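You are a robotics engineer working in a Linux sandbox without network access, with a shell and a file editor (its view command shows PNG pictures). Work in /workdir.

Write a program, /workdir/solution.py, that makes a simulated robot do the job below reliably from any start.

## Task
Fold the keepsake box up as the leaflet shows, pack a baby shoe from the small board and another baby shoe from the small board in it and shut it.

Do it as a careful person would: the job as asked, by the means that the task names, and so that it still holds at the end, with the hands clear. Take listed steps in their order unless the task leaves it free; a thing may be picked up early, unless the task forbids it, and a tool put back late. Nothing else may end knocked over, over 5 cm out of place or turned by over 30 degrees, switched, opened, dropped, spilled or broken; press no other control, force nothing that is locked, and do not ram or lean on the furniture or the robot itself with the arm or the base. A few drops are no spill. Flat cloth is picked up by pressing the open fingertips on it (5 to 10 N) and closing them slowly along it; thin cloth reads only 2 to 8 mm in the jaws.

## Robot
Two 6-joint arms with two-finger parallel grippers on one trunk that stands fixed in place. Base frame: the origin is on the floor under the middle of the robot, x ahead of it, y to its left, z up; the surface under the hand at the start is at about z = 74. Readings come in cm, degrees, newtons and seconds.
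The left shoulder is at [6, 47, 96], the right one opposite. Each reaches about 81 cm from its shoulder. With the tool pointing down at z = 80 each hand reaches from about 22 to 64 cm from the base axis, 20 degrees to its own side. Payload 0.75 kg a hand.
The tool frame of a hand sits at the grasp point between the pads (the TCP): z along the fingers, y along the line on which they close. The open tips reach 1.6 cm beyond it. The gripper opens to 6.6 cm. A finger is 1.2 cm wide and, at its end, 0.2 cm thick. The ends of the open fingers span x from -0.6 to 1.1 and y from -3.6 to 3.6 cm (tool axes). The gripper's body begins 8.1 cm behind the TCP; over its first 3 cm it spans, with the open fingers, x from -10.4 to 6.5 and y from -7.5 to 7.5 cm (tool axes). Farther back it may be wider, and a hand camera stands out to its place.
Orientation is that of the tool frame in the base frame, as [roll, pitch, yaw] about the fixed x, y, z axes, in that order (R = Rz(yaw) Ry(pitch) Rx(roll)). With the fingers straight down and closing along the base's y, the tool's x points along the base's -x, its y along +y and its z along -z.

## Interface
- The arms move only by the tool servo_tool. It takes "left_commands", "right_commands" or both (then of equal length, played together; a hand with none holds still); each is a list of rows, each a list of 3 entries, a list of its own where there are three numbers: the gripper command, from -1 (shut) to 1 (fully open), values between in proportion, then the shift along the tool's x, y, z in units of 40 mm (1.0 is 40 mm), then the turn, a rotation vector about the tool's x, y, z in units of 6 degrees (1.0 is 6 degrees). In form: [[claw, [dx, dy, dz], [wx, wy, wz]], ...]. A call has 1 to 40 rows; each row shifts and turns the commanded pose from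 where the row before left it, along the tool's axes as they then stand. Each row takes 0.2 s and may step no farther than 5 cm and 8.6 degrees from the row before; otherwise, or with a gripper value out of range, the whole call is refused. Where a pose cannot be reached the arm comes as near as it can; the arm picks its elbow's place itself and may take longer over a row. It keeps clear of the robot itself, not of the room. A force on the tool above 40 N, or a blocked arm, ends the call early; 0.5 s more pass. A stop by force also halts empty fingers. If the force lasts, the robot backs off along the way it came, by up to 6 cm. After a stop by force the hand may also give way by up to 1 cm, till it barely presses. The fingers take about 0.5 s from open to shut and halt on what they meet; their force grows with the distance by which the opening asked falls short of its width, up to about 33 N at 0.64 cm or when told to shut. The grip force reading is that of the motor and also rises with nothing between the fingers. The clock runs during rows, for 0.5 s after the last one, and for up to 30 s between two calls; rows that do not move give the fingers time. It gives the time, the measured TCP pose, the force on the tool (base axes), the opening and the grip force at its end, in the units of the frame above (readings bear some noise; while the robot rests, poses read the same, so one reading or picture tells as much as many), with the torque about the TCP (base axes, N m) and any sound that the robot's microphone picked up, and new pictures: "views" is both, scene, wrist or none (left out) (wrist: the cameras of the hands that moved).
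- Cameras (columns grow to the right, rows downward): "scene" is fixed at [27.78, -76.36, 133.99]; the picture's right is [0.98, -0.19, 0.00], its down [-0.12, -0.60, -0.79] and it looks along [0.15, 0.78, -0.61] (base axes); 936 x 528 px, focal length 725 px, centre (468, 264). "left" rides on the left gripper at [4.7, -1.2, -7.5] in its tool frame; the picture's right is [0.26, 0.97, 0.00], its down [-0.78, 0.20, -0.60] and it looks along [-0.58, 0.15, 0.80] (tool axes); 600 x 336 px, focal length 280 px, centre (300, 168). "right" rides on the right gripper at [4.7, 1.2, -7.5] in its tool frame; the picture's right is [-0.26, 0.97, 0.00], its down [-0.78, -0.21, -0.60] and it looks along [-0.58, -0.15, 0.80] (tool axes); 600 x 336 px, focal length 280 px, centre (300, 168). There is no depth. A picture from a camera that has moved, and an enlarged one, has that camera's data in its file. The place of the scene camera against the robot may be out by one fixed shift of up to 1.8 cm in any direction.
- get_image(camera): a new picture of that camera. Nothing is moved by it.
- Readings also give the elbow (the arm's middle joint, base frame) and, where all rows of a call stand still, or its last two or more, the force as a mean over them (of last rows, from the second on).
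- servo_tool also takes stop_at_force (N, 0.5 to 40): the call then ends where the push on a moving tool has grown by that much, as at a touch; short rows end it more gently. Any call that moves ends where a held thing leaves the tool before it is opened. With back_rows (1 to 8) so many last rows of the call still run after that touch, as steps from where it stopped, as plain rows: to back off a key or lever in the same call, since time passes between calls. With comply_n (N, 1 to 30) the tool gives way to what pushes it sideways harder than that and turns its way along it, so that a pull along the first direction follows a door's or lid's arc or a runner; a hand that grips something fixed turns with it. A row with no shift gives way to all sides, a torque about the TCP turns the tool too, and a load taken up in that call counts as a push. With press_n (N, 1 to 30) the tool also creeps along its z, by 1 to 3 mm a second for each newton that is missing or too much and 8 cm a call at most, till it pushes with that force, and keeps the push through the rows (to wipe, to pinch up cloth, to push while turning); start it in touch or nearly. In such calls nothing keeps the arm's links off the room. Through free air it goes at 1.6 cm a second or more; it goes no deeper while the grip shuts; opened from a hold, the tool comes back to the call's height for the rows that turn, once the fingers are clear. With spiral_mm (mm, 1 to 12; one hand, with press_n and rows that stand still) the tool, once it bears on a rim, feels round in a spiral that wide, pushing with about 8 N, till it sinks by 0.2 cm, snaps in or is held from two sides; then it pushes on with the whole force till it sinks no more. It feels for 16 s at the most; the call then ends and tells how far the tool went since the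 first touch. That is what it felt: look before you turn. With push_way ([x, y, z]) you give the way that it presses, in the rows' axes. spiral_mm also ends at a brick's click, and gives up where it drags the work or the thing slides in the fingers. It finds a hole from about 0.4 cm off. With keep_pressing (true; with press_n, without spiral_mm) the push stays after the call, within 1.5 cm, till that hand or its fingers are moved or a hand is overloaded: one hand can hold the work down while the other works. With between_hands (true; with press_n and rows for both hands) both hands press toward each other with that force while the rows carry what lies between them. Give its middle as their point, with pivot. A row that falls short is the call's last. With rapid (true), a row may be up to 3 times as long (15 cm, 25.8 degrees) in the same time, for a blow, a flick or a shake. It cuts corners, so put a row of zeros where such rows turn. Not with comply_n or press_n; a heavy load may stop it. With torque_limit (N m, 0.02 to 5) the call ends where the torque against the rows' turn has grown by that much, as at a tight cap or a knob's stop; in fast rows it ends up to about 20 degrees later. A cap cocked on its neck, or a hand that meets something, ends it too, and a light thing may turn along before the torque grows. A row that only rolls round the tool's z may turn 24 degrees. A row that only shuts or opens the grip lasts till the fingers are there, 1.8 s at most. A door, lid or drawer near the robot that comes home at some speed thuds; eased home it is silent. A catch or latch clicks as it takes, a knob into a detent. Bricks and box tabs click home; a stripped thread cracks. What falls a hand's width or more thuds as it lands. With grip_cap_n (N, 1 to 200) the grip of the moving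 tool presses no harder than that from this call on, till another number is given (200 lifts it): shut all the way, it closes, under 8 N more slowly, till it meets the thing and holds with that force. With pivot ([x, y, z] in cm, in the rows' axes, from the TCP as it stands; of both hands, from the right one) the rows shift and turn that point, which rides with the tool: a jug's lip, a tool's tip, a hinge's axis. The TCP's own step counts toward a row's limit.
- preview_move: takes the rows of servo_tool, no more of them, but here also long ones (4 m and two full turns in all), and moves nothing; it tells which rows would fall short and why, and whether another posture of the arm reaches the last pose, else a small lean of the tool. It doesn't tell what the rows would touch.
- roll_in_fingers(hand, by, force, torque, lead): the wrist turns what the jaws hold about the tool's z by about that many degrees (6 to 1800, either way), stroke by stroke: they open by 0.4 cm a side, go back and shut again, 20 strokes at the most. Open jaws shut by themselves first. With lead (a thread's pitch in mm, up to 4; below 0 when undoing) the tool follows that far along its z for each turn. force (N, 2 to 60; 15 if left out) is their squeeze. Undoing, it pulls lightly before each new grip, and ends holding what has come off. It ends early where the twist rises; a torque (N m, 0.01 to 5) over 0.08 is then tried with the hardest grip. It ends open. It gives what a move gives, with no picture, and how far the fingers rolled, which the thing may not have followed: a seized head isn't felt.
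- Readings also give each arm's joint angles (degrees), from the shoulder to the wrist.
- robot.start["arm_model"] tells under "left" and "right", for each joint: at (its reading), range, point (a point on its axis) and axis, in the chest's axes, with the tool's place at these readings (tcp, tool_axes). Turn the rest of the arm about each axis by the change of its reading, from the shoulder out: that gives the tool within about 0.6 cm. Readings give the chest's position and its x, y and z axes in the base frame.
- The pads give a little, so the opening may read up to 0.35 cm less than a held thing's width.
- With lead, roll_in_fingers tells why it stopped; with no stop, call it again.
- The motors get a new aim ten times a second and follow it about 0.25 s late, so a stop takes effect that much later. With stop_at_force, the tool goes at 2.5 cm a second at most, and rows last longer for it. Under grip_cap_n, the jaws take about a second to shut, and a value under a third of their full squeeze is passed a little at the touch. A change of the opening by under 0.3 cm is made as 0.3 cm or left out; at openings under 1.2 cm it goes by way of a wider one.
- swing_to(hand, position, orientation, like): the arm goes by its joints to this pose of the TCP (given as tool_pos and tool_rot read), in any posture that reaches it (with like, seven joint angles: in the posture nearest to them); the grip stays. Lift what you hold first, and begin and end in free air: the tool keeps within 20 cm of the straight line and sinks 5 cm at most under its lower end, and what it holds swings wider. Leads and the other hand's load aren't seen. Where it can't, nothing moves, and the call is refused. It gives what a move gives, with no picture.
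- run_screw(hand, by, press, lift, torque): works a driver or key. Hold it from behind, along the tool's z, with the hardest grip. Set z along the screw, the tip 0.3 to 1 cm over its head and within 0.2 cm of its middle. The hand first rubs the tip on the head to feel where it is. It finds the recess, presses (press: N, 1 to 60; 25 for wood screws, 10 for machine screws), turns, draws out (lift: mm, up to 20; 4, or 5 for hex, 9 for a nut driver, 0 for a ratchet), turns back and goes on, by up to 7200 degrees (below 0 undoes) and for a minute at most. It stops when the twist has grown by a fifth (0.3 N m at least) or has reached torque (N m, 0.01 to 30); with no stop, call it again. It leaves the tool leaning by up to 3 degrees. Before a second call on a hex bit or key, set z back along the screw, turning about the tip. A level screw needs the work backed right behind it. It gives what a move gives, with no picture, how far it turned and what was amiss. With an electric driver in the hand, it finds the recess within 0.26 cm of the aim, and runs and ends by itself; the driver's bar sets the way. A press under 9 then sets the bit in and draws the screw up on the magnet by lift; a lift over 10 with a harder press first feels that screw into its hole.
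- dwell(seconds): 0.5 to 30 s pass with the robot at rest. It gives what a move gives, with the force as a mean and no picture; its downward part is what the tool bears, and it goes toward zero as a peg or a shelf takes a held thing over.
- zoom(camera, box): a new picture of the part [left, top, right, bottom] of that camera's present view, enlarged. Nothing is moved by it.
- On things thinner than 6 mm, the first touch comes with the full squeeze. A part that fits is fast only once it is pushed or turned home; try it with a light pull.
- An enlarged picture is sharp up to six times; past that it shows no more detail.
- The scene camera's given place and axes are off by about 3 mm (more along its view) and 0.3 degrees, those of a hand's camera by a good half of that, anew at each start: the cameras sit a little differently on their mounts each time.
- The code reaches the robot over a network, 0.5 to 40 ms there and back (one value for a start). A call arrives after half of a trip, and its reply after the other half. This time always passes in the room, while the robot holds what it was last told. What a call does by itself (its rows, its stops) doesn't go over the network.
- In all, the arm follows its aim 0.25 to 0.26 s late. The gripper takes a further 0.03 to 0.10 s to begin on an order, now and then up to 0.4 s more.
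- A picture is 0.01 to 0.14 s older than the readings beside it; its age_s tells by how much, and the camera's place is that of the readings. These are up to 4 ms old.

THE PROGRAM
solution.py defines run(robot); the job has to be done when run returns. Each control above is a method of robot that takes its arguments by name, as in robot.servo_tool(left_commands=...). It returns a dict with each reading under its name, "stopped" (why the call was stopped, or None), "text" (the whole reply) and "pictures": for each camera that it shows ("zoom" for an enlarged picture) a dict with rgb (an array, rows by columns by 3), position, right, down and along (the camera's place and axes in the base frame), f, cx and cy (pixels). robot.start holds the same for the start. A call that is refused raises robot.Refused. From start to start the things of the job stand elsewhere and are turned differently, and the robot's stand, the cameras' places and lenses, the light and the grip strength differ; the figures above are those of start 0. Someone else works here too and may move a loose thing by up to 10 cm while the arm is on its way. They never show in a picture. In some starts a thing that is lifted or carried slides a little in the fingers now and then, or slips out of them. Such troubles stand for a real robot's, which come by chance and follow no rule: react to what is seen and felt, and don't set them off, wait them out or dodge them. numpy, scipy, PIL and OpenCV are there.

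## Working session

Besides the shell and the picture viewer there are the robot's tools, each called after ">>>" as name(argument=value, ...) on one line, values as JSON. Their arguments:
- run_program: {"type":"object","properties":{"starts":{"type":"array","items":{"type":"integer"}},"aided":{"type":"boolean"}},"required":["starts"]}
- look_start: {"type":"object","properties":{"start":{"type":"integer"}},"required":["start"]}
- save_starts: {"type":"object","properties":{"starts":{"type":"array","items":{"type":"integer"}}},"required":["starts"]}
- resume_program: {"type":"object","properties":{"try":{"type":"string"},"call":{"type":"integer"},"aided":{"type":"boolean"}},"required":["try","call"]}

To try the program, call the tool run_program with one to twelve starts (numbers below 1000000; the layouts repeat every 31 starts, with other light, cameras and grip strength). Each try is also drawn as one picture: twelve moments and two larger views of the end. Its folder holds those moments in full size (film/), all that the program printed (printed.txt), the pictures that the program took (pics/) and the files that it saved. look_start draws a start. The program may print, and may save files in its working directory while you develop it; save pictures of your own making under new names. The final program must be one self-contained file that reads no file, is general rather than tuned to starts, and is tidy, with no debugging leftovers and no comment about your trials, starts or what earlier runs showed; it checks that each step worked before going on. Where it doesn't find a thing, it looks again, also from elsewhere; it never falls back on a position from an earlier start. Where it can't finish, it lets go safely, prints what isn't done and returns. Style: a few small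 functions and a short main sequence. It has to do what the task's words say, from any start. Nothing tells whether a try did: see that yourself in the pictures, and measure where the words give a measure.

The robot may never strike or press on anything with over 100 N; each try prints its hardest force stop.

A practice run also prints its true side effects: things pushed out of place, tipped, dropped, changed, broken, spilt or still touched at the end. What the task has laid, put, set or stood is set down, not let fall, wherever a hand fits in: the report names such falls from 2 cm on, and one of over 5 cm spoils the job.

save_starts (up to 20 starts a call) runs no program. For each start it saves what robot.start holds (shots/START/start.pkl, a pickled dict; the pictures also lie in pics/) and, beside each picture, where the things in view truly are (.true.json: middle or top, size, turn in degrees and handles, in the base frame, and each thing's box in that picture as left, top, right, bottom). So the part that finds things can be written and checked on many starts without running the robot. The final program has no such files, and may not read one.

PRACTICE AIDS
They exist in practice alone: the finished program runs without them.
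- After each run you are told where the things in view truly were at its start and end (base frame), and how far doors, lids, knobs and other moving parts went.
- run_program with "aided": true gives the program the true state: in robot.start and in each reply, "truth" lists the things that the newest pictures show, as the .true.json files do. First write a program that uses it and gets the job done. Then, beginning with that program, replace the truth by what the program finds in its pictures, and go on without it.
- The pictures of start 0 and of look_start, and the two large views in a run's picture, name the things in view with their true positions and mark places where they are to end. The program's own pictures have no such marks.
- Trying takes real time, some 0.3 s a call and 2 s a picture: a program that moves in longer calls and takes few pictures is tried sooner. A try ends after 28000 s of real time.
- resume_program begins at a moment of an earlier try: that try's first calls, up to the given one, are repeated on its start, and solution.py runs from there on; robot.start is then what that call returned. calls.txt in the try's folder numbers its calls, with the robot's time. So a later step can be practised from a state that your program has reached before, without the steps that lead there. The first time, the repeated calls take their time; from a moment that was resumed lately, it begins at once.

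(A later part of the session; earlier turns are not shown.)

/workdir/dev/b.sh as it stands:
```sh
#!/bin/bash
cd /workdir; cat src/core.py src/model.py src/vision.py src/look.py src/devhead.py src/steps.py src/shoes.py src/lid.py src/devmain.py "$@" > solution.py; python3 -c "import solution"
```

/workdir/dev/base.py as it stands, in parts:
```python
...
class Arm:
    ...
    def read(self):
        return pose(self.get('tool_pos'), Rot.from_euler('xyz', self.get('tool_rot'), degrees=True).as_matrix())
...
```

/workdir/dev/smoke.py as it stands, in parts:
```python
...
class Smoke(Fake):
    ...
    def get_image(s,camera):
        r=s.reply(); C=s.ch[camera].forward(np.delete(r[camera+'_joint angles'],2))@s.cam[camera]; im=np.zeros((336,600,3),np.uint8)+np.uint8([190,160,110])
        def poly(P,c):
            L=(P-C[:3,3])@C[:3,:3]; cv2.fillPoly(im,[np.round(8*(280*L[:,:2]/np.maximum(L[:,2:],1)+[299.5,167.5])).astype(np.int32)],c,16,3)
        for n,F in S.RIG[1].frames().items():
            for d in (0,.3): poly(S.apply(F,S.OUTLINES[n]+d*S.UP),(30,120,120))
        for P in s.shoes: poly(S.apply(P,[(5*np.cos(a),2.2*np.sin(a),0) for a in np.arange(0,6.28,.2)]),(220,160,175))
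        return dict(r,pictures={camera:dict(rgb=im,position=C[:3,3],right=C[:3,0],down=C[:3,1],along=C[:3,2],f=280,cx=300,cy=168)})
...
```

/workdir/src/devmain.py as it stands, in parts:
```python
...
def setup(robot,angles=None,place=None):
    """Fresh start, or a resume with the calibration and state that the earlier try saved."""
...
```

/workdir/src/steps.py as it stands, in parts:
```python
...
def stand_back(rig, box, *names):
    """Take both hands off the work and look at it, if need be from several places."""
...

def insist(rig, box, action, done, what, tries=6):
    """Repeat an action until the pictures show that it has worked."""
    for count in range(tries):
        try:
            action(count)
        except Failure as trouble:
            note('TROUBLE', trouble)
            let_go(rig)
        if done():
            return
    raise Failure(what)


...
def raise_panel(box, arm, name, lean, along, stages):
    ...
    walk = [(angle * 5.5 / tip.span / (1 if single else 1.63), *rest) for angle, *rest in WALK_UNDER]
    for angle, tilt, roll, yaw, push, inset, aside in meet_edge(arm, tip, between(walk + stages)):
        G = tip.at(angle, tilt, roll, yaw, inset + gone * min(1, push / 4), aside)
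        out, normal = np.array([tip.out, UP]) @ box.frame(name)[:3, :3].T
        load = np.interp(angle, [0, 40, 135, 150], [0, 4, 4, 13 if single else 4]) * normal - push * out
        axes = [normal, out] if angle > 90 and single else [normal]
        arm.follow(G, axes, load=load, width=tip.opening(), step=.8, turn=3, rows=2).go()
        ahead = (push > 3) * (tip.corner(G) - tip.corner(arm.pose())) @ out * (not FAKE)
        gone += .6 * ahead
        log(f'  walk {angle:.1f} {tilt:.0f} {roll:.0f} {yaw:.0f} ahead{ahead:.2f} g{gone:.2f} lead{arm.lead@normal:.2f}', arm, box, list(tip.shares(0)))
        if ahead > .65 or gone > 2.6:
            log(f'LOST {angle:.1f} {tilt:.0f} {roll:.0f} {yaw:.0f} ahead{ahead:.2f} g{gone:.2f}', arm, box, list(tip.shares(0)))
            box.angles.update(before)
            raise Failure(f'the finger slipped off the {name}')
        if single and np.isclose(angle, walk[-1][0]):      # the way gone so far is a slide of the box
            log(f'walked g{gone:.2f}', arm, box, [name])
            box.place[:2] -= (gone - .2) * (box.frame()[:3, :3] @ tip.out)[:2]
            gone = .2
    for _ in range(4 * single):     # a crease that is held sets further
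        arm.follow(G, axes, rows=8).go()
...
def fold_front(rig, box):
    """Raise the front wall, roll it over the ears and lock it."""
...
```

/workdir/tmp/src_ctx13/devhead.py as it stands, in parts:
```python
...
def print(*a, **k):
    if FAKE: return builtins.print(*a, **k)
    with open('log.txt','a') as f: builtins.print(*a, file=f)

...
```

```bash
cd /workdir; grep -E "calibrated|TROUBLE|LOST" runs/092_start114/log.txt | cut -c1-200; sed -n '/STAGE ears/,$p' runs/092_start114/log.txt | cut -c1-150 | head -120
```

```text
#20 calibrated 1202 0.99 [46.  -3.5 21.7] [ 0.6  0.6 -0.8 -1.9  1.4  1.7] [ 0.3 -0.3  0.3 -1.2  0.8 -2.9]
#307 STAGE ears
#307 carry right 8.15 37.95 [ 33.8 -16.7  -2.4] [35.  -8.5  0. ]
#311 look approach [201, 54] [ 33.8 -16.7  -2.2] moved [-0.1 -0.   0.1] err [-0.2 -0.4  0.8]
#318 look stand_back [230, 233] [35.5 -8.6 -0.8] moved [ 0.5 -0.1 -0.8] err [-0.2 -0.4  0.2]
#322 look approach [238, 24] [35.4 -8.6 -0.7] moved [-0.1  0.   0.1] err [-0.3 -0.4  0.3]
#323 hold [ 2.5 -1.9  0.6] F[-3.4 -1.1 19.4] w0.0 fbe=91 fw=88 nbe=90 nw=90 ffe=90 nfe=90 [35.8, -8.1, -1.0]
#325 look steady [190] [35.7 -8.5 -0.6] moved [0.3 0.1 0.1] err [-0.1 -0.4  0.4]
#325 hold [ 2.2 -2.   0.6] F[-1.5 -1.4 19.2] w0.0 fbe=91 fw=88 nbe=90 nw=90 ffe=90 nfe=90 [35.8, -8.1, -1.0]
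#326 down [ 1.5 17.4  0.1] F[-0.6 -0.7  2.9] w6.55  [35.8, -8.1, -1.0]
#327 push [ 1.7 16.7 -0. ] F[-1.1  9.  15.7] w6.61  [35.9, -8.1, -1.0]
#328   walk 0.4 4 0 11 ahead-0.12 g-0.07 lead0.03 [ 1.7 16.7  0.1] F[-1.3 11.  -1.2] w6.61  [35.9, -8.1, -1.0]
#329   walk 0.4 4 5 11 ahead0.00 g-0.07 lead0.13 [ 1.7 16.6  0. ] F[-4.8 14.1  5.3] w6.61  [35.9, -8.2, -1.0]
#330   walk 0.5 4 10 11 ahead-0.01 g-0.08 lead0.21 [ 1.6 16.6  0.1] F[-3.3 13.2  1.2] w6.61 front=1 [35.9, -8.2, -1.0]
#331   walk 0.6 4 14 11 ahead0.01 g-0.08 lead0.24 [ 1.6 16.6  0.2] F[-3.5 11.8  1.8] w6.61 front=2 [35.9, -8.2, -1.0]
#332   walk 0.6 4 19 11 ahead-0.01 g-0.08 lead0.22 [ 1.6 16.6  0.4] F[-3.2 12.7  0.4] w6.61 top=1 front=2 [35.9, -8.2, -1.0]
#333   walk 0.7 4 24 11 ahead0.02 g-0.07 lead0.28 [ 1.5 16.6  0.3] F[-4.  12.5  1.5] w6.61 inner=2 top=2 front=1 [35.9, -8.2, -1.0]
#334   walk 0.7 7 24 1 ahead0.11 g-0.00 lead0.29 [ 1.  16.5  0.5] F[-3.  10.6  1.1] w6.61 inner=2 top=2 front=2 [35.9, -8.2, -1.0]
#335   walk 0.7 10 24 -9 ahead-0.04 g-0.03 lead0.33 [ 0.5 16.6  0.7] F[-2.5 11.7  1.9] w6.61 inner=2 top=2 front=1 [35.9, -8.2, -1.0]
#336   walk 0.7 10 19 -9 ahead0.02 g-0.01 lead0.28 [ 0.5 16.6  0.8] F[ 4.1  4.5 -1.7] w6.61 inner=2 top=2 front=2 [35.9, -8.2, -1.0]
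#337   walk 0.7 10 14 -9 ahead0.07 g0.03 lead0.22 [ 0.6 16.5  0.7] F[ 3.2  5.2 -2.2] w6.61 inner=2 top=2 front=2 [35.9, -8.2, -1.0]
#338   walk 0.7 10 9 -9 ahead0.06 g0.07 lead0.07 [ 0.7 16.5  0.8] F[ 2.8  5.  -1.3] w6.61 inner=2 top=2 front=3 [35.9, -8.2, -1.0]
#339   walk 0.7 10 4 -9 ahead0.06 g0.10 lead0.03 [ 0.7 16.4  0.6] F[ 3.3  4.7 -1.7] w6.61 inner=2 top=2 front=2 [35.9, -8.2, -1.0]
#340   walk 0.7 10 4 1 ahead0.12 g0.17 lead-0.05 [ 1.3 16.3  0.7] F[ 4.1  5.1 -1.1] w6.61 inner=2 top=2 front=2 [35.9, -8.2, -1.0]
#341   walk 0.7 10 4 11 ahead-0.06 g0.14 lead0.02 [ 1.9 16.5  0.5] F[ 1.7  6.5 -0.6] w6.61 inner=2 top=2 front=2 [35.9, -8.2, -1.0]
#342   walk 0.7 11 9 11 ahead0.02 g0.15 lead0.07 [ 1.8 16.4  0.6] F[-2.4 11.2  0.9] w6.61 inner=2 top=2 front=2 [35.9, -8.2, -1.0]
#343   walk 0.7 12 14 11 ahead0.05 g0.18 lead0.06 [ 1.7 16.4  0.8] F[-0.9 10.4  1.2] w6.61 inner=2 top=2 front=3 [35.9, -8.2, -1.0]
#344   walk 0.7 13 19 11 ahead0.06 g0.22 lead0.08 [ 1.6 16.4  0.8] F[-1.3 10.6  2.2] w6.61 inner=2 top=2 front=3 [35.9, -8.3, -1.0]
#345   walk 0.7 14 24 11 ahead0.04 g0.24 lead0.10 [ 1.5 16.4  0.9] F[-2.6 11.4  2.6] w6.61 inner=2 top=2 front=3 [35.9, -8.3, -1.0]
#346   walk 1.2 14 24 6 ahead0.06 g0.28 lead0.13 [ 1.2 16.3  1. ] F[-3.4 10.9  2.1] w6.61 inner=2 top=3 front=3 [35.9, -8.3, -1.0]
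#347   walk 1.6 14 24 0 ahead0.02 g0.29 lead0.21 [ 0.9 16.3  1. ] F[-3.5 11.5  0.8] w6.61 inner=2 top=3 front=3 [35.9, -8.3, -1.0]
#348   walk 6.1 17 21 0 ahead0.17 g0.39 lead0.08 [ 0.9 16.1  2.1] F[ 4.9  3.6 -1. ] w6.61 inner=5 top=5 front=6 [35.9, -8.3, -1.0]
#349   walk 10.5 19 19 0 ahead0.21 g0.52 lead0.05 [ 1.  15.9  2.7] F[ 3.4  2.4 -1.6] w6.61 inner=6 top=7 front=7 [35.9, -8.3, -1.0]
#350   walk 15.0 22 16 0 ahead0.28 g0.69 lead-0.12 [ 1.1 15.6  3.7] F[ 3.6  3.5 -0.3] w6.61 inner=8 top=8 front=9 [35.9, -8.3, -1.0]
#351   walk 21.2 26 15 0 ahead0.43 g0.95 lead-0.16 [ 0.9 15.1  4.5] F[ 3.3  0.  -1.3] w6.61 inner=9 top=10 front=13 [35.9, -8.3, -1.0]
#352   walk 27.5 30 14 0 ahead0.58 g1.29 lead-0.40 [ 0.8 14.5  5.6] F[ 3.9  0.2 -2.1] w6.61 inner=9 top=10 front=18 [35.9, -8.3, -1.0]
#353   walk 33.8 34 13 0 ahead0.00 g1.29 lead-0.52 [ 0.8 14.2  6.3] F[ 4.  -1.  -1.9] w6.61 inner=9 top=10 front=21 [35.9, -8.3, -1.0]
#354   walk 40.0 38 12 0 ahead0.00 g1.29 lead-0.68 [ 0.6 13.9  7.3] F[ 2.9 -2.8 -2.5] w6.58 inner=9 top=10 front=25 [35.9, -8.3, -1.0]
#355   walk 48.6 36 11 0 ahead0.00 g1.29 lead-0.65 [ 0.3 13.4  8.4] F[ 0.8  0.7 -3.2] w6.58 inner=8 top=9 front=33 [35.9, -8.3, -1.0]
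#356   walk 57.1 34 11 0 ahead0.00 g1.29 lead-0.53 [-0.3 12.4  9.4] F[ 1.6  1.  -2.1] w6.58 inner=7 top=8 front=41 [35.9, -8.3, -1.0]
#357   walk 65.7 32 10 0 ahead0.00 g1.29 lead-0.41 [-0.8 11.2 10.2] F[ 0.9  2.  -2.5] w6.58 inner=7 top=8 front=50 [35.9, -8.3, -1.0]
#358   walk 74.3 31 10 0 ahead0.00 g1.29 lead-0.41 [-1.6  9.7 11.1] F[-1.1  3.6 -0.7] w6.58 inner=6 top=7 front=60 [35.9, -8.3, -1.0]
#359   walk 82.9 29 9 0 ahead0.00 g1.29 lead-0.45 [-2.1  8.1 11.7] F[-1.6  4.1  0.1] w6.58 inner=6 top=6 front=70 [35.9, -8.3, -1.0]
#360   walk 91.4 27 9 0 ahead0.00 g1.29 lead-0.38 [-2.7  6.7 12. ] F[-1.9  4.3 -0.2] w6.58 inner=5 top=6 front=78 [35.9, -8.3, -1.0]
#361   walk 100.0 25 8 0 ahead0.00 g1.29 lead-0.36 [-3.3  5.  12. ] F[-0.7  3.4  0.5] w6.58 inner=5 top=6 front=88 [35.9, -8.3, -1.0]
#362   walk 109.8 25 7 0 ahead0.00 g1.29 lead-0.30 [-3.4  4.  11.7] F[-2.4  5.8  0.8] w6.58 inner=8 top=9 front=90 [35.9, -8.3, -1.0]
#363   walk 119.5 25 6 0 ahead0.00 g1.29 lead-0.32 [-3.4  3.1 11.2] F[-1.   6.3  2.3] w6.22 inner=13 top=17 front=90 [35.9, -8.3, -1.0]
#364   walk 129.2 25 5 0 ahead0.00 g1.29 lead-0.36 [-3.3  2.6 10.7] F[-2.1  6.2  2.4] w5.71 inner=13 top=27 front=90 [35.9, -8.3, -1.0]
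#365   walk 139.0 25 4 0 ahead0.00 g1.29 lead-0.35 [-3.3  2.1 10.3] F[-1.1  3.4  2.5] w5.21 inner=13 top=35 front=90 [35.9, -8.3, -1.0]
#366   walk 148.8 25 3 0 ahead0.00 g1.29 lead-0.39 [-3.4  1.8  9.4] F[1.  0.9 5. ] w4.7 inner=13 top=45 front=90 [35.9, -8.3, -1.0]
#367   walk 158.5 25 2 0 ahead0.00 g1.29 lead-0.39 [-3.4  1.7  8.7] F[ 1.1 -0.2  3.6] w4.26 inner=12 top=54 front=90 [35.9, -8.3, -1.0]
#368   walk 168.2 25 1 0 ahead0.00 g1.29 lead-0.41 [-3.5  1.8  7.8] F[-0.5  0.3  3.3] w3.92 inner=12 top=63 front=90 [35.9, -8.3, -1.0]
#369   walk 178.0 25 0 0 ahead0.00 g1.29 lead-0.38 [-3.5  1.8  7. ] F[ 0.5 -2.5  3.8] w3.92 inner=12 top=73 front=90 [35.9, -8.3, -1.0]
#369 peak178 g1.29 lead-0.38 [-3.5  1.8  7. ] F[ 0.5 -2.5  3.8] w3.92 inner=12 top=73 front=90 [35.9, -8.3, -1.0]
#370 hold [ 2.4 -2.1  0.6] F[-2.  -2.2 21.5] w0.0 fbe=91 fw=88 nbe=90 nw=90 ffe=90 inner=1 front=51 nfe=91 top=35 [36.0, -8.3, -1.0]
#375 look stand_back [201, 203] [35.8 -8.6 -0.6] moved [ 0.1 -0.1  0.1] err [-0.2 -0.4  0.4] front:46>50(51) top:44>36(35)
#379 look approach [196, 25] [35.7 -8.6 -0.5] moved [-0.1 -0.   0. ] err [-0.3 -0.4  0.5]
#380 hold [2.5 0.1 0.7] F[ 1.8 -0.6 21.9] w0.0 fw=88 fbe=91 ffe=90 nbe=90 nw=90 front=50 nfe=91 top=35 inner=1 [36.1, -8.0, -1.0]
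#382 look steady [191] [35.9 -8.2 -0.5] moved [0.2 0.4 0. ] err [-0.2 -0.2  0.5]
#382 hold [ 2.3 -0.3  0.7] F[ 0.1 -0.3 19.8] w0.0 fw=88 fbe=91 ffe=90 nbe=90 nw=90 front=50 nfe=91 top=35 inner=1 [36.1, -8.0, -1.0]
#383 over [-4.1 16.2  7.6] F[ 0.5 -1.5  1.5] w6.58 fw=88 inner=1 fbe=91 top=35 ffe=90 nbe=90 front=50 nw=90 nfe=91 [36.1, -8.0, -1.0]
#384 roll[60.4 47.6  2.5 18.6  0. ] lead[-0.1 -0.1  0.1] [-3.9 12.1  7.7] F[-1.9  2.2  1.5] w6.58 inner=1 top=38 fw=88 fbe=91 nfe=91 front=67 ffe=90 n
#385 roll[70.  60.   5.  18.6  0. ] lead[-0.1 -0.1  0.2] [-3.9  9.5  7.1] F[-1.5  2.8  1.8] w6.58 top=46 inner=3 fw=88 nfe=91 front=79 fbe=91 ffe=90 n
#386 roll[75.  67.5  6.5 18.6  0. ] lead[-0.2 -0.   0.1] [-3.9  8.   6.5] F[-0.6  2.8  2. ] w6.61 top=51 inner=4 nfe=91 fw=88 front=87 fbe=91 ffe=90 n
#387 roll[80.  75.   8.  18.6  0. ] lead[-0.2  0.1  0.1] [-4.   7.   5.4] F[-0.6  3.3  2.7] w6.61 top=62 nfe=91 inner=7 front=90 fw=88 fbe=91 ffe=90 n
#388 roll[81.  80.   9.  18.6  0.5] lead[-0.2  0.1  0.2] [-4.   6.7  5. ] F[-1.3  3.7  3.3] w5.99 nfe=91 top=70 inner=8 front=90 fw=88 fbe=91 nw=90 ff
#389 roll[82.  85.  10.  18.6  1. ] lead[-0.2  0.   0.4] [-4.   6.6  4.8] F[-1.1  4.2  3.5] w5.49 nfe=91 top=77 inner=9 front=90 fw=88 fbe=91 nw=90 ff
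#390 roll[86.  86.5 10.  18.6  1. ] lead[-0.1 -0.1  0.4] [-4.1  6.3  4.7] F[-1.5  2.9  2.8] w5.49 nfe=91 top=83 inner=9 front=90 fw=89 fbe=91 nw=90 ff
#391 roll[90.  88.  10.  18.6  1. ] lead[ 0.1 -0.   0.5] [-4.3  5.8  4.5] F[-1.1  4.1  3.3] w5.49 nfe=91 inner=9 top=88 front=90 fw=89 fbe=91 nw=90 ff
#392 roll[90.  90.3 20.  18.7  1. ] lead[ 0.2 -0.   0.6] [-4.2  5.9  3.9] F[-1.6  4.2  4.7] w5.18 nfe=90 inner=11 top=96 front=90 fw=90 fbe=91 nw=90 f
#393 roll[90.  92.7 30.  18.7  1. ] lead[0.3 0.  0.5] [-4.1  6.   3.2] F[-2.4  3.6  4.6] w4.93 nfe=90 inner=19 top=98 front=90 fw=90 fbe=91 nw=90 ffe=
#394 roll[90.  95.  40.  18.8  1. ] lead[0.3 0.  0.5] [-4.   6.3  2.3] F[-1.7  5.   4.9] w4.23 nfe=90 inner=34 top=98 front=90 fw=90 fbe=91 nw=90 ffe=
STOP 395 stopped in row 1 (left hand): the held thing left the tool; the commanded pose is now the measured one
#395 roll[90.  95.7 46.7 18.9  1. ] lead[0. 0. 0.] [-3.8  6.5  1.8] F[ 0.  -1.9  0.5] w4.0 nfe=90 inner=43 front=90 top=97 fw=90 fbe=91 nw=90 ffe=90 n
STOP 396 stopped in row 2 (left hand): the held thing left the tool; the commanded pose is now the measured one
#396 roll[90.  96.3 53.3 19.1  1. ] lead[0. 0. 0.] [-4.3  7.2  0.8] F[ 1.  -0.8  2.7] w3.42 nfe=90 inner=57 front=90 top=98 fw=90 fbe=91 nw=90 ffe=90 
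#397 roll[90.  97.  60.  19.2  1. ] lead[ 0.2 -0.2  0.6] [-4.3  7.2  0.3] F[-1.7  1.2  3.4] w3.02 nfe=90 inner=60 front=90 top=98 fw=90 fbe=91 nw=90 f
#398 pinch [-3.8  8.4  0.6] F[ 2.4 -6.6 -3.4] w0.84 nfe=90 front=90 inner=109 top=71 fw=90 fbe=90 nw=90 ffe=90 nbe=90 [36.5, -7.7, -2.0]
#399 light [-3.9  8.2  0.7] F[-2.2  4.4 -0.9] w0.9 tilt=1 nfe=90 front=90 inner=108 top=72 fw=90 fbe=90 nw=90 ffe=90 nbe=90 [36.5, -7.8, -1.0]
#400 down [-4.   8.2  0.4] F[1.4 0.5 4.7] w0.9 nfe=90 front=90 inner=105 top=75 fw=90 fbe=90 nw=90 ffe=90 nbe=90 [36.4, -7.9, -1.0]
#401 open [-3.8  7.6  1. ] F[ 1.6 -2.2 -0.9] w3.98 nfe=90 inner=102 front=90 top=77 fw=90 fbe=90 nw=90 ffe=90 nbe=90 [36.4, -7.9, -1.0]
#402 hold [ 2.4 -0.3  0.9] F[0.6 0.8 0.9] w0.0 top=77 fw=90 nfe=90 fbe=90 inner=102 front=90 nbe=90 ffe=90 nw=90 [36.4, -7.9, -1.0]
#407 look stand_back [217, 244] [36.1 -8.2 -0.7] moved [ 0.3 -0.  -0.2] err [-0.3 -0.3  0.3] front:60>88(90) top:70>63(77) inner:30>45(102)
#411 look approach [37, 217] [36.3 -8.  -1. ] moved [ 0.1  0.2 -0.3] err [-0.1 -0.1 -0. ]
SOUND 412 heard: click, click
#412 seat [-0.1  7.2  6. ] F[ 0.5 -1.1 13.5] w0.0 top=80 inner=99 front=90 nfe=90 ffe=90 nw=90 fw=90 fbe=90 nbe=90 [36.4, -7.9, -1.0]
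#417 look stand_back [205, 218] [36.3 -8.2 -0.9] moved [ 0.1 -0.2  0.1] err [-0.1 -0.3  0.1]
```

```bash
cd /workdir; awk '$1>=330 && $1<=470 {printf "%s:%.1f%s ", $1, $2-t, substr($4,1,1)} {t=$2}' runs/091_start114/calls.txt; echo; cat > solution.py <<'E'
def run(robot):
    for r in (robot.start, robot.get_image(camera='left'), robot.get_image(camera='scene')):
        print([(t['name'][13:], t['now']) for t in r.get('truth') or [] if 'now' in t and t['name'][13:] in ('front wall', 'wall top', 'inner wall')])
    print(robot.start['left_tool_pos'], robot.start['left_tool_rot'], robot.start['left_ft_force'])
E
```

```text
330:2.7s 331:1.1d 332:0.0g 333:6.1s 334:2.7s 335:1.0s 336:0.9s 337:1.0s 338:0.9s 339:1.0s 340:0.9s 341:1.4s 342:1.3s 343:1.0s 344:1.0s 345:0.9s 346:1.0s 347:1.3s 348:1.4s 349:0.9s 350:1.0s 351:1.0s 352:1.0s 353:0.9s 354:1.0s 355:1.0s 356:0.9s 357:1.0s 358:0.9s 359:1.4s 360:1.3s 361:8.3s 362:1.0d 363:0.0g 364:0.1g 365:7.4s 366:1.0d 367:0.1g 368:0.0g 369:1.5s 370:2.4s 371:2.1s 372:8.2s 373:1.0d 374:0.1g 375:0.0g 376:7.0s 377:1.0d 378:0.1g 379:0.0g 380:2.9s 381:1.1d 382:0.0g 383:6.1s 384:2.7s 385:1.0s 386:0.9s 387:1.0s 388:0.9s 389:1.1s 390:0.9s 391:1.4s 392:1.4s 393:0.9s 394:0.9s 395:1.0s 396:0.9s 397:1.6s 398:1.4s 399:0.9s 400:1.0s 401:0.9s 402:1.0s 403:1.0s 404:1.0s 405:0.9s 406:1.4s 407:1.3s 408:8.2s 409:1.1d 410:0.0g 411:0.0g 412:7.5s 413:1.0d 414:0.1g 415:0.0g 416:1.5s 417:2.6s 418:1.7s 419:8.2s 420:1.1d 421:0.0g 422:0.1g 423:6.9s 424:1.0d 425:0.1g 426:0.0g 427:2.7s 428:1.1d 429:0.0g 430:6.1s 431:2.7s 432:1.0s 433:1.0s 434:0.9s 435:1.0s 436:0.9s 437:1.1s 438:1.3s 439:1.5s 440:1.0s 441:1.0s 442:1.0s 443:1.0s 444:1.3s 445:1.4s 446:0.9s 447:1.0s 448:1.0s 449:0.9s 450:1.0s 451:0.9s 452:1.0s 453:1.3s 454:1.4s 455:8.3s 456:1.0d 457:0.1g 458:0.0g 459:7.5s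 460:1.1d 461:0.0g 462:0.1g 463:1.5s 464:2.3s 465:1.8s 466:8.2s 467:1.0d 468:0.1g 469:0.0g 470:7.0s 
```

>>> resume_program(try="091_start114", call=358, aided=true)

```text
start 114: the program ran to its end; ended at 662 s after 2 calls; force stops 0; side effects: keepsake is still touched; keepsake inner is still touched; picture: runs/093_start114/film.png
truly, at the start (base frame, cm): keepsake box middle [46.2, -3.4, 74.1], turned -158.0 degrees; baby shoe middle [53.7, 28.5, 76.2], turned -75.0 degrees; keepsake box inside top [46.2, -3.5, 74.3], turned -158.0 degrees; baby shoe middle [40.0, 25.4, 76.2], turned -80.0 degrees; small board middle [46.9, 27.0, 74.2], turned -78.0 degrees; keepsake box right side middle [36.0, -7.4, 74.1], turned to -0.0 degrees (shut 90.0, open 0.0); keepsake box right front ear middle [32.1, 2.6, 74.1], turned to -0.0 degrees (shut 90.0, open 0.0); keepsake box inner wall middle [39.9, 12.5, 74.1], turned to -0.0 degrees (shut 90.0, open 0.0); keepsake box right back ear middle [40.0, -17.4, 74.1], turned to 0.0 degrees (shut 90.0, open 0.0); keepsake box front wall middle [42.2, 6.8, 74.1], turned to -0.0 degrees (shut 90.0, open 0.0); keepsake box left front ear middle [52.4, 10.6, 74.1], turned to -0.0 degrees (shut 90.0, open 0.0); keepsake box wall top middle [41.0, 9.7, 74.1], turned to -0.0 degrees (shut 90.0, open 0.0); keepsake box back wall middle [50.2, -13.5, 74.1], turned to -0.0 degrees (shut 90.0, open 0.0); keepsake box left side middle [56.3, 0.6, 74.1], turned to -0.0 degrees (shut 90.0, open 0.0); keepsake box right lid wing middle [45.0, -27.1, 74.1], turned to 0.0 degrees (shut 90.0, open 0.0); keepsake box left back ear middle [60.3, -9.4, 74.1], turned to 0.0 degrees (shut 90.0, open 0.0)
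truly, at the end (base frame, cm): keepsake box middle [35.7, -8.4, 74.1], turned 179.0 degrees; baby shoe middle [53.7, 28.5, 76.2], turned -75.0 degrees; keepsake box inside top [35.7, -8.5, 74.3], turned 179.0 degrees; baby shoe middle [40.0, 25.4, 76.2], turned -80.0 degrees; keepsake box inner wall middle [36.0, 8.0, 77.4], turned to 9.5 degrees (shut 90.0, open 0.0); keepsake box wall top middle [35.9, 5.4, 75.7], turned to 10.5 degrees (shut 90.0, open 0.0); keepsake box left back ear middle [40.9, -16.2, 77.0], turned to 91.1 degrees (shut 90.0, open 0.0); keepsake box left side middle [44.0, -8.5, 76.9], turned to 87.8 degrees (shut 90.0, open 0.0); keepsake box front wall middle [35.9, 2.5, 74.8], turned to 14.6 degrees (shut 90.0, open 0.0); keepsake box back wall middle [35.5, -19.3, 74.1], turned to 0.1 degrees (shut 90.0, open 0.0); keepsake box left front ear middle [41.2, -0.6, 77.0], turned to 89.6 degrees (shut 90.0, open 0.0); keepsake box right back ear middle [30.3, -16.1, 77.0], turned to 90.4 degrees (shut 90.0, open 0.0); keepsake box right front ear middle [30.6, -0.5, 77.0], turned to 90.3 degrees (shut 90.0, open 0.0); keepsake box right side middle [27.5, -8.2, 76.9], turned to 88.7 degrees (shut 90.0, open 0.0); keepsake box lid middle [35.3, -29.7, 74.2], turned to -0.1 degrees (shut 90.0, open 0.0); keepsake box left lid wing middle [45.1, -30.2, 74.2], turned to 0.2 degrees (shut 90.0, open 0.0)
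truly, parts that move: keepsake box right side turns from 90 (shut) to 0 (open) degrees: -0 at the start, -0 to 153.7 on the way, 88.7 at the end; keepsake box right front ear turns from 90 (shut) to 0 (open) degrees: -0 at the start, -52.8 to 153.2 on the way, 90.3 at the end; keepsake box inner wall turns from 90 (shut) to 0 (open) degrees: -0 at the start, -0 to 9.5 on the way, 9.5 at the end; keepsake box right back ear turns from 90 (shut) to 0 (open) degrees: 0 at the start, -52.7 to 153.2 on the way, 90.4 at the end; keepsake box front wall turns from 90 (shut) to 0 (open) degrees: -0 at the start, -1.8 to 14.6 on the way, 14.6 at the end; keepsake box left front ear turns from 90 (shut) to 0 (open) degrees: -0 at the start, -30.9 to 151.8 on the way, 89.6 at the end; keepsake box wall top turns from 90 (shut) to 0 (open) degrees: -0 at the start, -0 to 10.5 on the way, 10.5 at the end; keepsake box back wall turns from 90 (shut) to 0 (open) degrees: -0 at the start, -0.4 to 0.7 on the way, 0.1 at the end
[('inner wall', 9.5), ('wall top', 10.5), ('front wall', 14.6)]
[('inner wall', 9.5), ('wall top', 10.5), ('front wall', 14.6)]
[('inner wall', 9.5), ('wall top', 10.5), ('front wall', 14.6)]
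[37.99, 6.71, 80.28] [-151.1, -12.1, 172.8] [3.9, 0.9, -1.6]
```

>>> resume_program(try="091_start114", call=405, aided=true)

```text
start 114: the program ran to its end; ended at 740 s after 2 calls; force stops 0; side effects: keepsake is still touched; keepsake inner is still touched; picture: runs/094_start114/film.png
truly, at the start (base frame, cm): keepsake box middle [46.2, -3.4, 74.1], turned -158.0 degrees; baby shoe middle [53.7, 28.5, 76.2], turned -75.0 degrees; keepsake box inside top [46.2, -3.5, 74.3], turned -158.0 degrees; baby shoe middle [40.0, 25.4, 76.2], turned -80.0 degrees; small board middle [46.9, 27.0, 74.2], turned -78.0 degrees; keepsake box right side middle [36.0, -7.4, 74.1], turned to -0.0 degrees (shut 90.0, open 0.0); keepsake box right front ear middle [32.1, 2.6, 74.1], turned to -0.0 degrees (shut 90.0, open 0.0); keepsake box inner wall middle [39.9, 12.5, 74.1], turned to -0.0 degrees (shut 90.0, open 0.0); keepsake box right back ear middle [40.0, -17.4, 74.1], turned to 0.0 degrees (shut 90.0, open 0.0); keepsake box front wall middle [42.2, 6.8, 74.1], turned to -0.0 degrees (shut 90.0, open 0.0); keepsake box left front ear middle [52.4, 10.6, 74.1], turned to -0.0 degrees (shut 90.0, open 0.0); keepsake box wall top middle [41.0, 9.7, 74.1], turned to -0.0 degrees (shut 90.0, open 0.0); keepsake box back wall middle [50.2, -13.5, 74.1], turned to -0.0 degrees (shut 90.0, open 0.0); keepsake box left side middle [56.3, 0.6, 74.1], turned to -0.0 degrees (shut 90.0, open 0.0); keepsake box right lid wing middle [45.0, -27.1, 74.1], turned to 0.0 degrees (shut 90.0, open 0.0); keepsake box left back ear middle [60.3, -9.4, 74.1], turned to 0.0 degrees (shut 90.0, open 0.0)
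truly, at the end (base frame, cm): keepsake box middle [35.5, -8.7, 74.1], turned 180.0 degrees; baby shoe middle [53.7, 28.5, 76.2], turned -75.0 degrees; keepsake box inside top [35.5, -8.9, 74.3], turned 180.0 degrees; baby shoe middle [40.0, 25.4, 76.2], turned -80.0 degrees; keepsake box inner wall middle [35.6, 7.7, 77.4], turned to 3.3 degrees (shut 90.0, open 0.0); keepsake box wall top middle [35.6, 5.0, 76.1], turned to 3.9 degrees (shut 90.0, open 0.0); keepsake box front wall middle [35.6, 2.1, 75.1], turned to 19.1 degrees (shut 90.0, open 0.0); keepsake box left back ear middle [40.8, -16.5, 77.0], turned to 90.7 degrees (shut 90.0, open 0.0); keepsake box left side middle [43.8, -8.7, 76.9], turned to 87.8 degrees (shut 90.0, open 0.0); keepsake box left front ear middle [40.9, -0.9, 77.0], turned to 89.3 degrees (shut 90.0, open 0.0); keepsake box back wall middle [35.4, -19.6, 74.1], turned to 0.1 degrees (shut 90.0, open 0.0); keepsake box right back ear middle [30.2, -16.5, 77.0], turned to 90.0 degrees (shut 90.0, open 0.0); keepsake box right front ear middle [30.3, -0.9, 77.0], turned to 90.0 degrees (shut 90.0, open 0.0); keepsake box right side middle [27.3, -8.7, 76.9], turned to 88.4 degrees (shut 90.0, open 0.0); keepsake box lid middle [35.4, -30.0, 74.2], turned to -0.1 degrees (shut 90.0, open 0.0); keepsake box left lid wing middle [45.2, -30.4, 74.2], turned to 0.2 degrees (shut 90.0, open 0.0)
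truly, parts that move: keepsake box right side turns from 90 (shut) to 0 (open) degrees: -0 at the start, -0 to 88.7 on the way, 88.4 at the end; keepsake box right front ear turns from 90 (shut) to 0 (open) degrees: -0 at the start, -0 to 90.3 on the way, 90 at the end; keepsake box inner wall turns from 90 (shut) to 0 (open) degrees: -0 at the start, -0.2 to 9.5 on the way, 3.3 at the end; keepsake box right back ear turns from 90 (shut) to 0 (open) degrees: 0 at the start, 0 to 90.4 on the way, 90 at the end; keepsake box front wall turns from 90 (shut) to 0 (open) degrees: -0 at the start, -0 to 23.3 on the way, 19.1 at the end; keepsake box left front ear turns from 90 (shut) to 0 (open) degrees: -0 at the start, -0 to 89.6 on the way, 89.3 at the end; keepsake box wall top turns from 90 (shut) to 0 (open) degrees: -0 at the start, -0.3 to 10.5 on the way, 3.9 at the end; keepsake box back wall turns from 90 (shut) to 0 (open) degrees: -0 at the start, -0 to 0.2 on the way, 0.1 at the end
[('inner wall', 3.3), ('wall top', 3.9), ('front wall', 19.1)]
[('inner wall', 3.3), ('wall top', 3.9), ('front wall', 19.1)]
[('inner wall', 3.3), ('wall top', 3.9), ('front wall', 19.1)]
[37.38, 5.82, 77.72] [-159.0, -19.6, 172.8] [4.3, -1.5, -2.0]
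```

```bash
cd /workdir; cp tmp/final_091.py solution.py; ls -d runs/09[3-9]*; cat runs/09[34]*/printed.txt
```

```text
runs/093_start114
runs/094_start114
[('inner wall', 9.5), ('wall top', 10.5), ('front wall', 14.6)]
[('inner wall', 9.5), ('wall top', 10.5), ('front wall', 14.6)]
[('inner wall', 9.5), ('wall top', 10.5), ('front wall', 14.6)]
[37.99, 6.71, 80.28] [-151.1, -12.1, 172.8] [3.9, 0.9, -1.6]
[('inner wall', 3.3), ('wall top', 3.9), ('front wall', 19.1)]
[('inner wall', 3.3), ('wall top', 3.9), ('front wall', 19.1)]
[('inner wall', 3.3), ('wall top', 3.9), ('front wall', 19.1)]
[37.38, 5.82, 77.72] [-159.0, -19.6, 172.8] [4.3, -1.5, -2.0]
```

```bash
cd /workdir; python3 - <<'E'
p='/workdir/src/steps.py'; s=open(p).read()
old="        gone += .6 * ahead\n"
new="        gone = min(gone + .6 * ahead, 2.7)\n"
assert old in s; s=s.replace(old,new)
old="        if ahead > .65 or gone > 2.6:\n"
new="        bowed = not single and angle > walk[-1][0] + 1      # a bowed panel lets the finger run on under it\n        if (ahead > .65 or gone > 2.6) and not bowed:\n"
assert old in s; s=s.replace(old,new)
old="def insist(rig, box, action, done, what, tries=6):"
assert old in s; s=s.replace(old,old.replace('6','8'))
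open(p,'w').write(s)
E
cat > src/x12.py <<'E'
def run(robot):
    rig, box = setup(robot)
    stand_back(rig, box, 'front', 'top')
    fold_front(rig, box)
E
ls runs/092_start114/look031*.pkl; echo /workdir/runs/092_start114/look0318.pkl > tmp/resume.txt; dev/b.sh src/x12.py
```

```text
runs/092_start114/look0311.pkl
runs/092_start114/look0318.pkl
```

>>> resume_program(try="091_start114", call=411, aided=true)

```text
start 114: the program ran to its end; ended at 911 s after 104 calls; force stops 0; side effects: none; picture: runs/095_start114/film.png
truly, at the start (base frame, cm): keepsake box middle [46.2, -3.4, 74.1], turned -158.0 degrees; baby shoe middle [53.7, 28.5, 76.2], turned -75.0 degrees; keepsake box inside top [46.2, -3.5, 74.3], turned -158.0 degrees; baby shoe middle [40.0, 25.4, 76.2], turned -80.0 degrees; small board middle [46.9, 27.0, 74.2], turned -78.0 degrees; keepsake box right side middle [36.0, -7.4, 74.1], turned to -0.0 degrees (shut 90.0, open 0.0); keepsake box right front ear middle [32.1, 2.6, 74.1], turned to -0.0 degrees (shut 90.0, open 0.0); keepsake box inner wall middle [39.9, 12.5, 74.1], turned to -0.0 degrees (shut 90.0, open 0.0); keepsake box right back ear middle [40.0, -17.4, 74.1], turned to 0.0 degrees (shut 90.0, open 0.0); keepsake box front wall middle [42.2, 6.8, 74.1], turned to -0.0 degrees (shut 90.0, open 0.0); keepsake box left front ear middle [52.4, 10.6, 74.1], turned to -0.0 degrees (shut 90.0, open 0.0); keepsake box wall top middle [41.0, 9.7, 74.1], turned to -0.0 degrees (shut 90.0, open 0.0); keepsake box back wall middle [50.2, -13.5, 74.1], turned to -0.0 degrees (shut 90.0, open 0.0); keepsake box left side middle [56.3, 0.6, 74.1], turned to -0.0 degrees (shut 90.0, open 0.0); keepsake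 box right lid wing middle [45.0, -27.1, 74.1], turned to 0.0 degrees (shut 90.0, open 0.0); keepsake box left back ear middle [60.3, -9.4, 74.1], turned to 0.0 degrees (shut 90.0, open 0.0)
truly, at the end (base frame, cm): keepsake box middle [36.0, -8.0, 74.1], turned -180.0 degrees; baby shoe middle [53.7, 28.5, 76.2], turned -75.0 degrees; keepsake box inside top [36.0, -8.2, 74.3], turned -180.0 degrees; baby shoe middle [40.0, 25.4, 76.2], turned -80.0 degrees; keepsake box lid flap middle [36.0, -39.3, 74.2], turned to 0.3 degrees (shut 90.0, open 0.0); keepsake box wall top middle [36.0, -0.2, 79.7], turned to 80.7 degrees (shut 90.0, open 0.0); keepsake box right front ear middle [30.8, -0.2, 76.9], turned to 89.6 degrees (shut 90.0, open 0.0); keepsake box lid middle [36.0, -29.4, 74.1], turned to -0.0 degrees (shut 90.0, open 0.0); keepsake box front wall middle [36.0, 0.1, 76.9], turned to 89.6 degrees (shut 90.0, open 0.0); keepsake box right lid wing middle [26.2, -29.7, 74.2], turned to 0.2 degrees (shut 90.0, open 0.0); keepsake box inner wall middle [36.0, -0.6, 77.0], turned to 98.4 degrees (shut 90.0, open 0.0); keepsake box left lid wing middle [45.8, -29.7, 74.2], turned to 0.2 degrees (shut 90.0, open 0.0); small board middle [46.9, 27.0, 74.2], turned -78.0 degrees; keepsake box right back ear middle [30.8, -15.9, 76.9], turned to 89.6 degrees (shut 90.0, open 0.0); keepsake box back wall middle [36.0, -19.0, 74.1], turned to 0.0 degrees (shut 90.0, open 0.0); keepsake box right side middle [27.8, -8.1, 76.9], turned to 89.8 degrees (shut 90.0, open 0.0)
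truly, parts that move: keepsake box right side turns from 90 (shut) to 0 (open) degrees: -0 at the start, -0 to 90 on the way, 89.8 at the end; keepsake box right front ear turns from 90 (shut) to 0 (open) degrees: -0 at the start, -0 to 90.6 on the way, 89.6 at the end; keepsake box inner wall turns from 90 (shut) to 0 (open) degrees: -0 at the start, -0.8 to 109.3 on the way, 98.4 at the end; keepsake box right back ear turns from 90 (shut) to 0 (open) degrees: 0 at the start, 0 to 90 on the way, 89.6 at the end; keepsake box front wall turns from 90 (shut) to 0 (open) degrees: -0 at the start, -0 to 90.5 on the way, 89.6 at the end; keepsake box left front ear turns from 90 (shut) to 0 (open) degrees: -0 at the start, -0 to 91.7 on the way, 89.6 at the end; keepsake box wall top turns from 90 (shut) to 0 (open) degrees: -0 at the start, -0.9 to 97.7 on the way, 80.7 at the end; keepsake box back wall turns from 90 (shut) to 0 (open) degrees: -0 at the start, -0 to 0.2 on the way, 0 at the end
```

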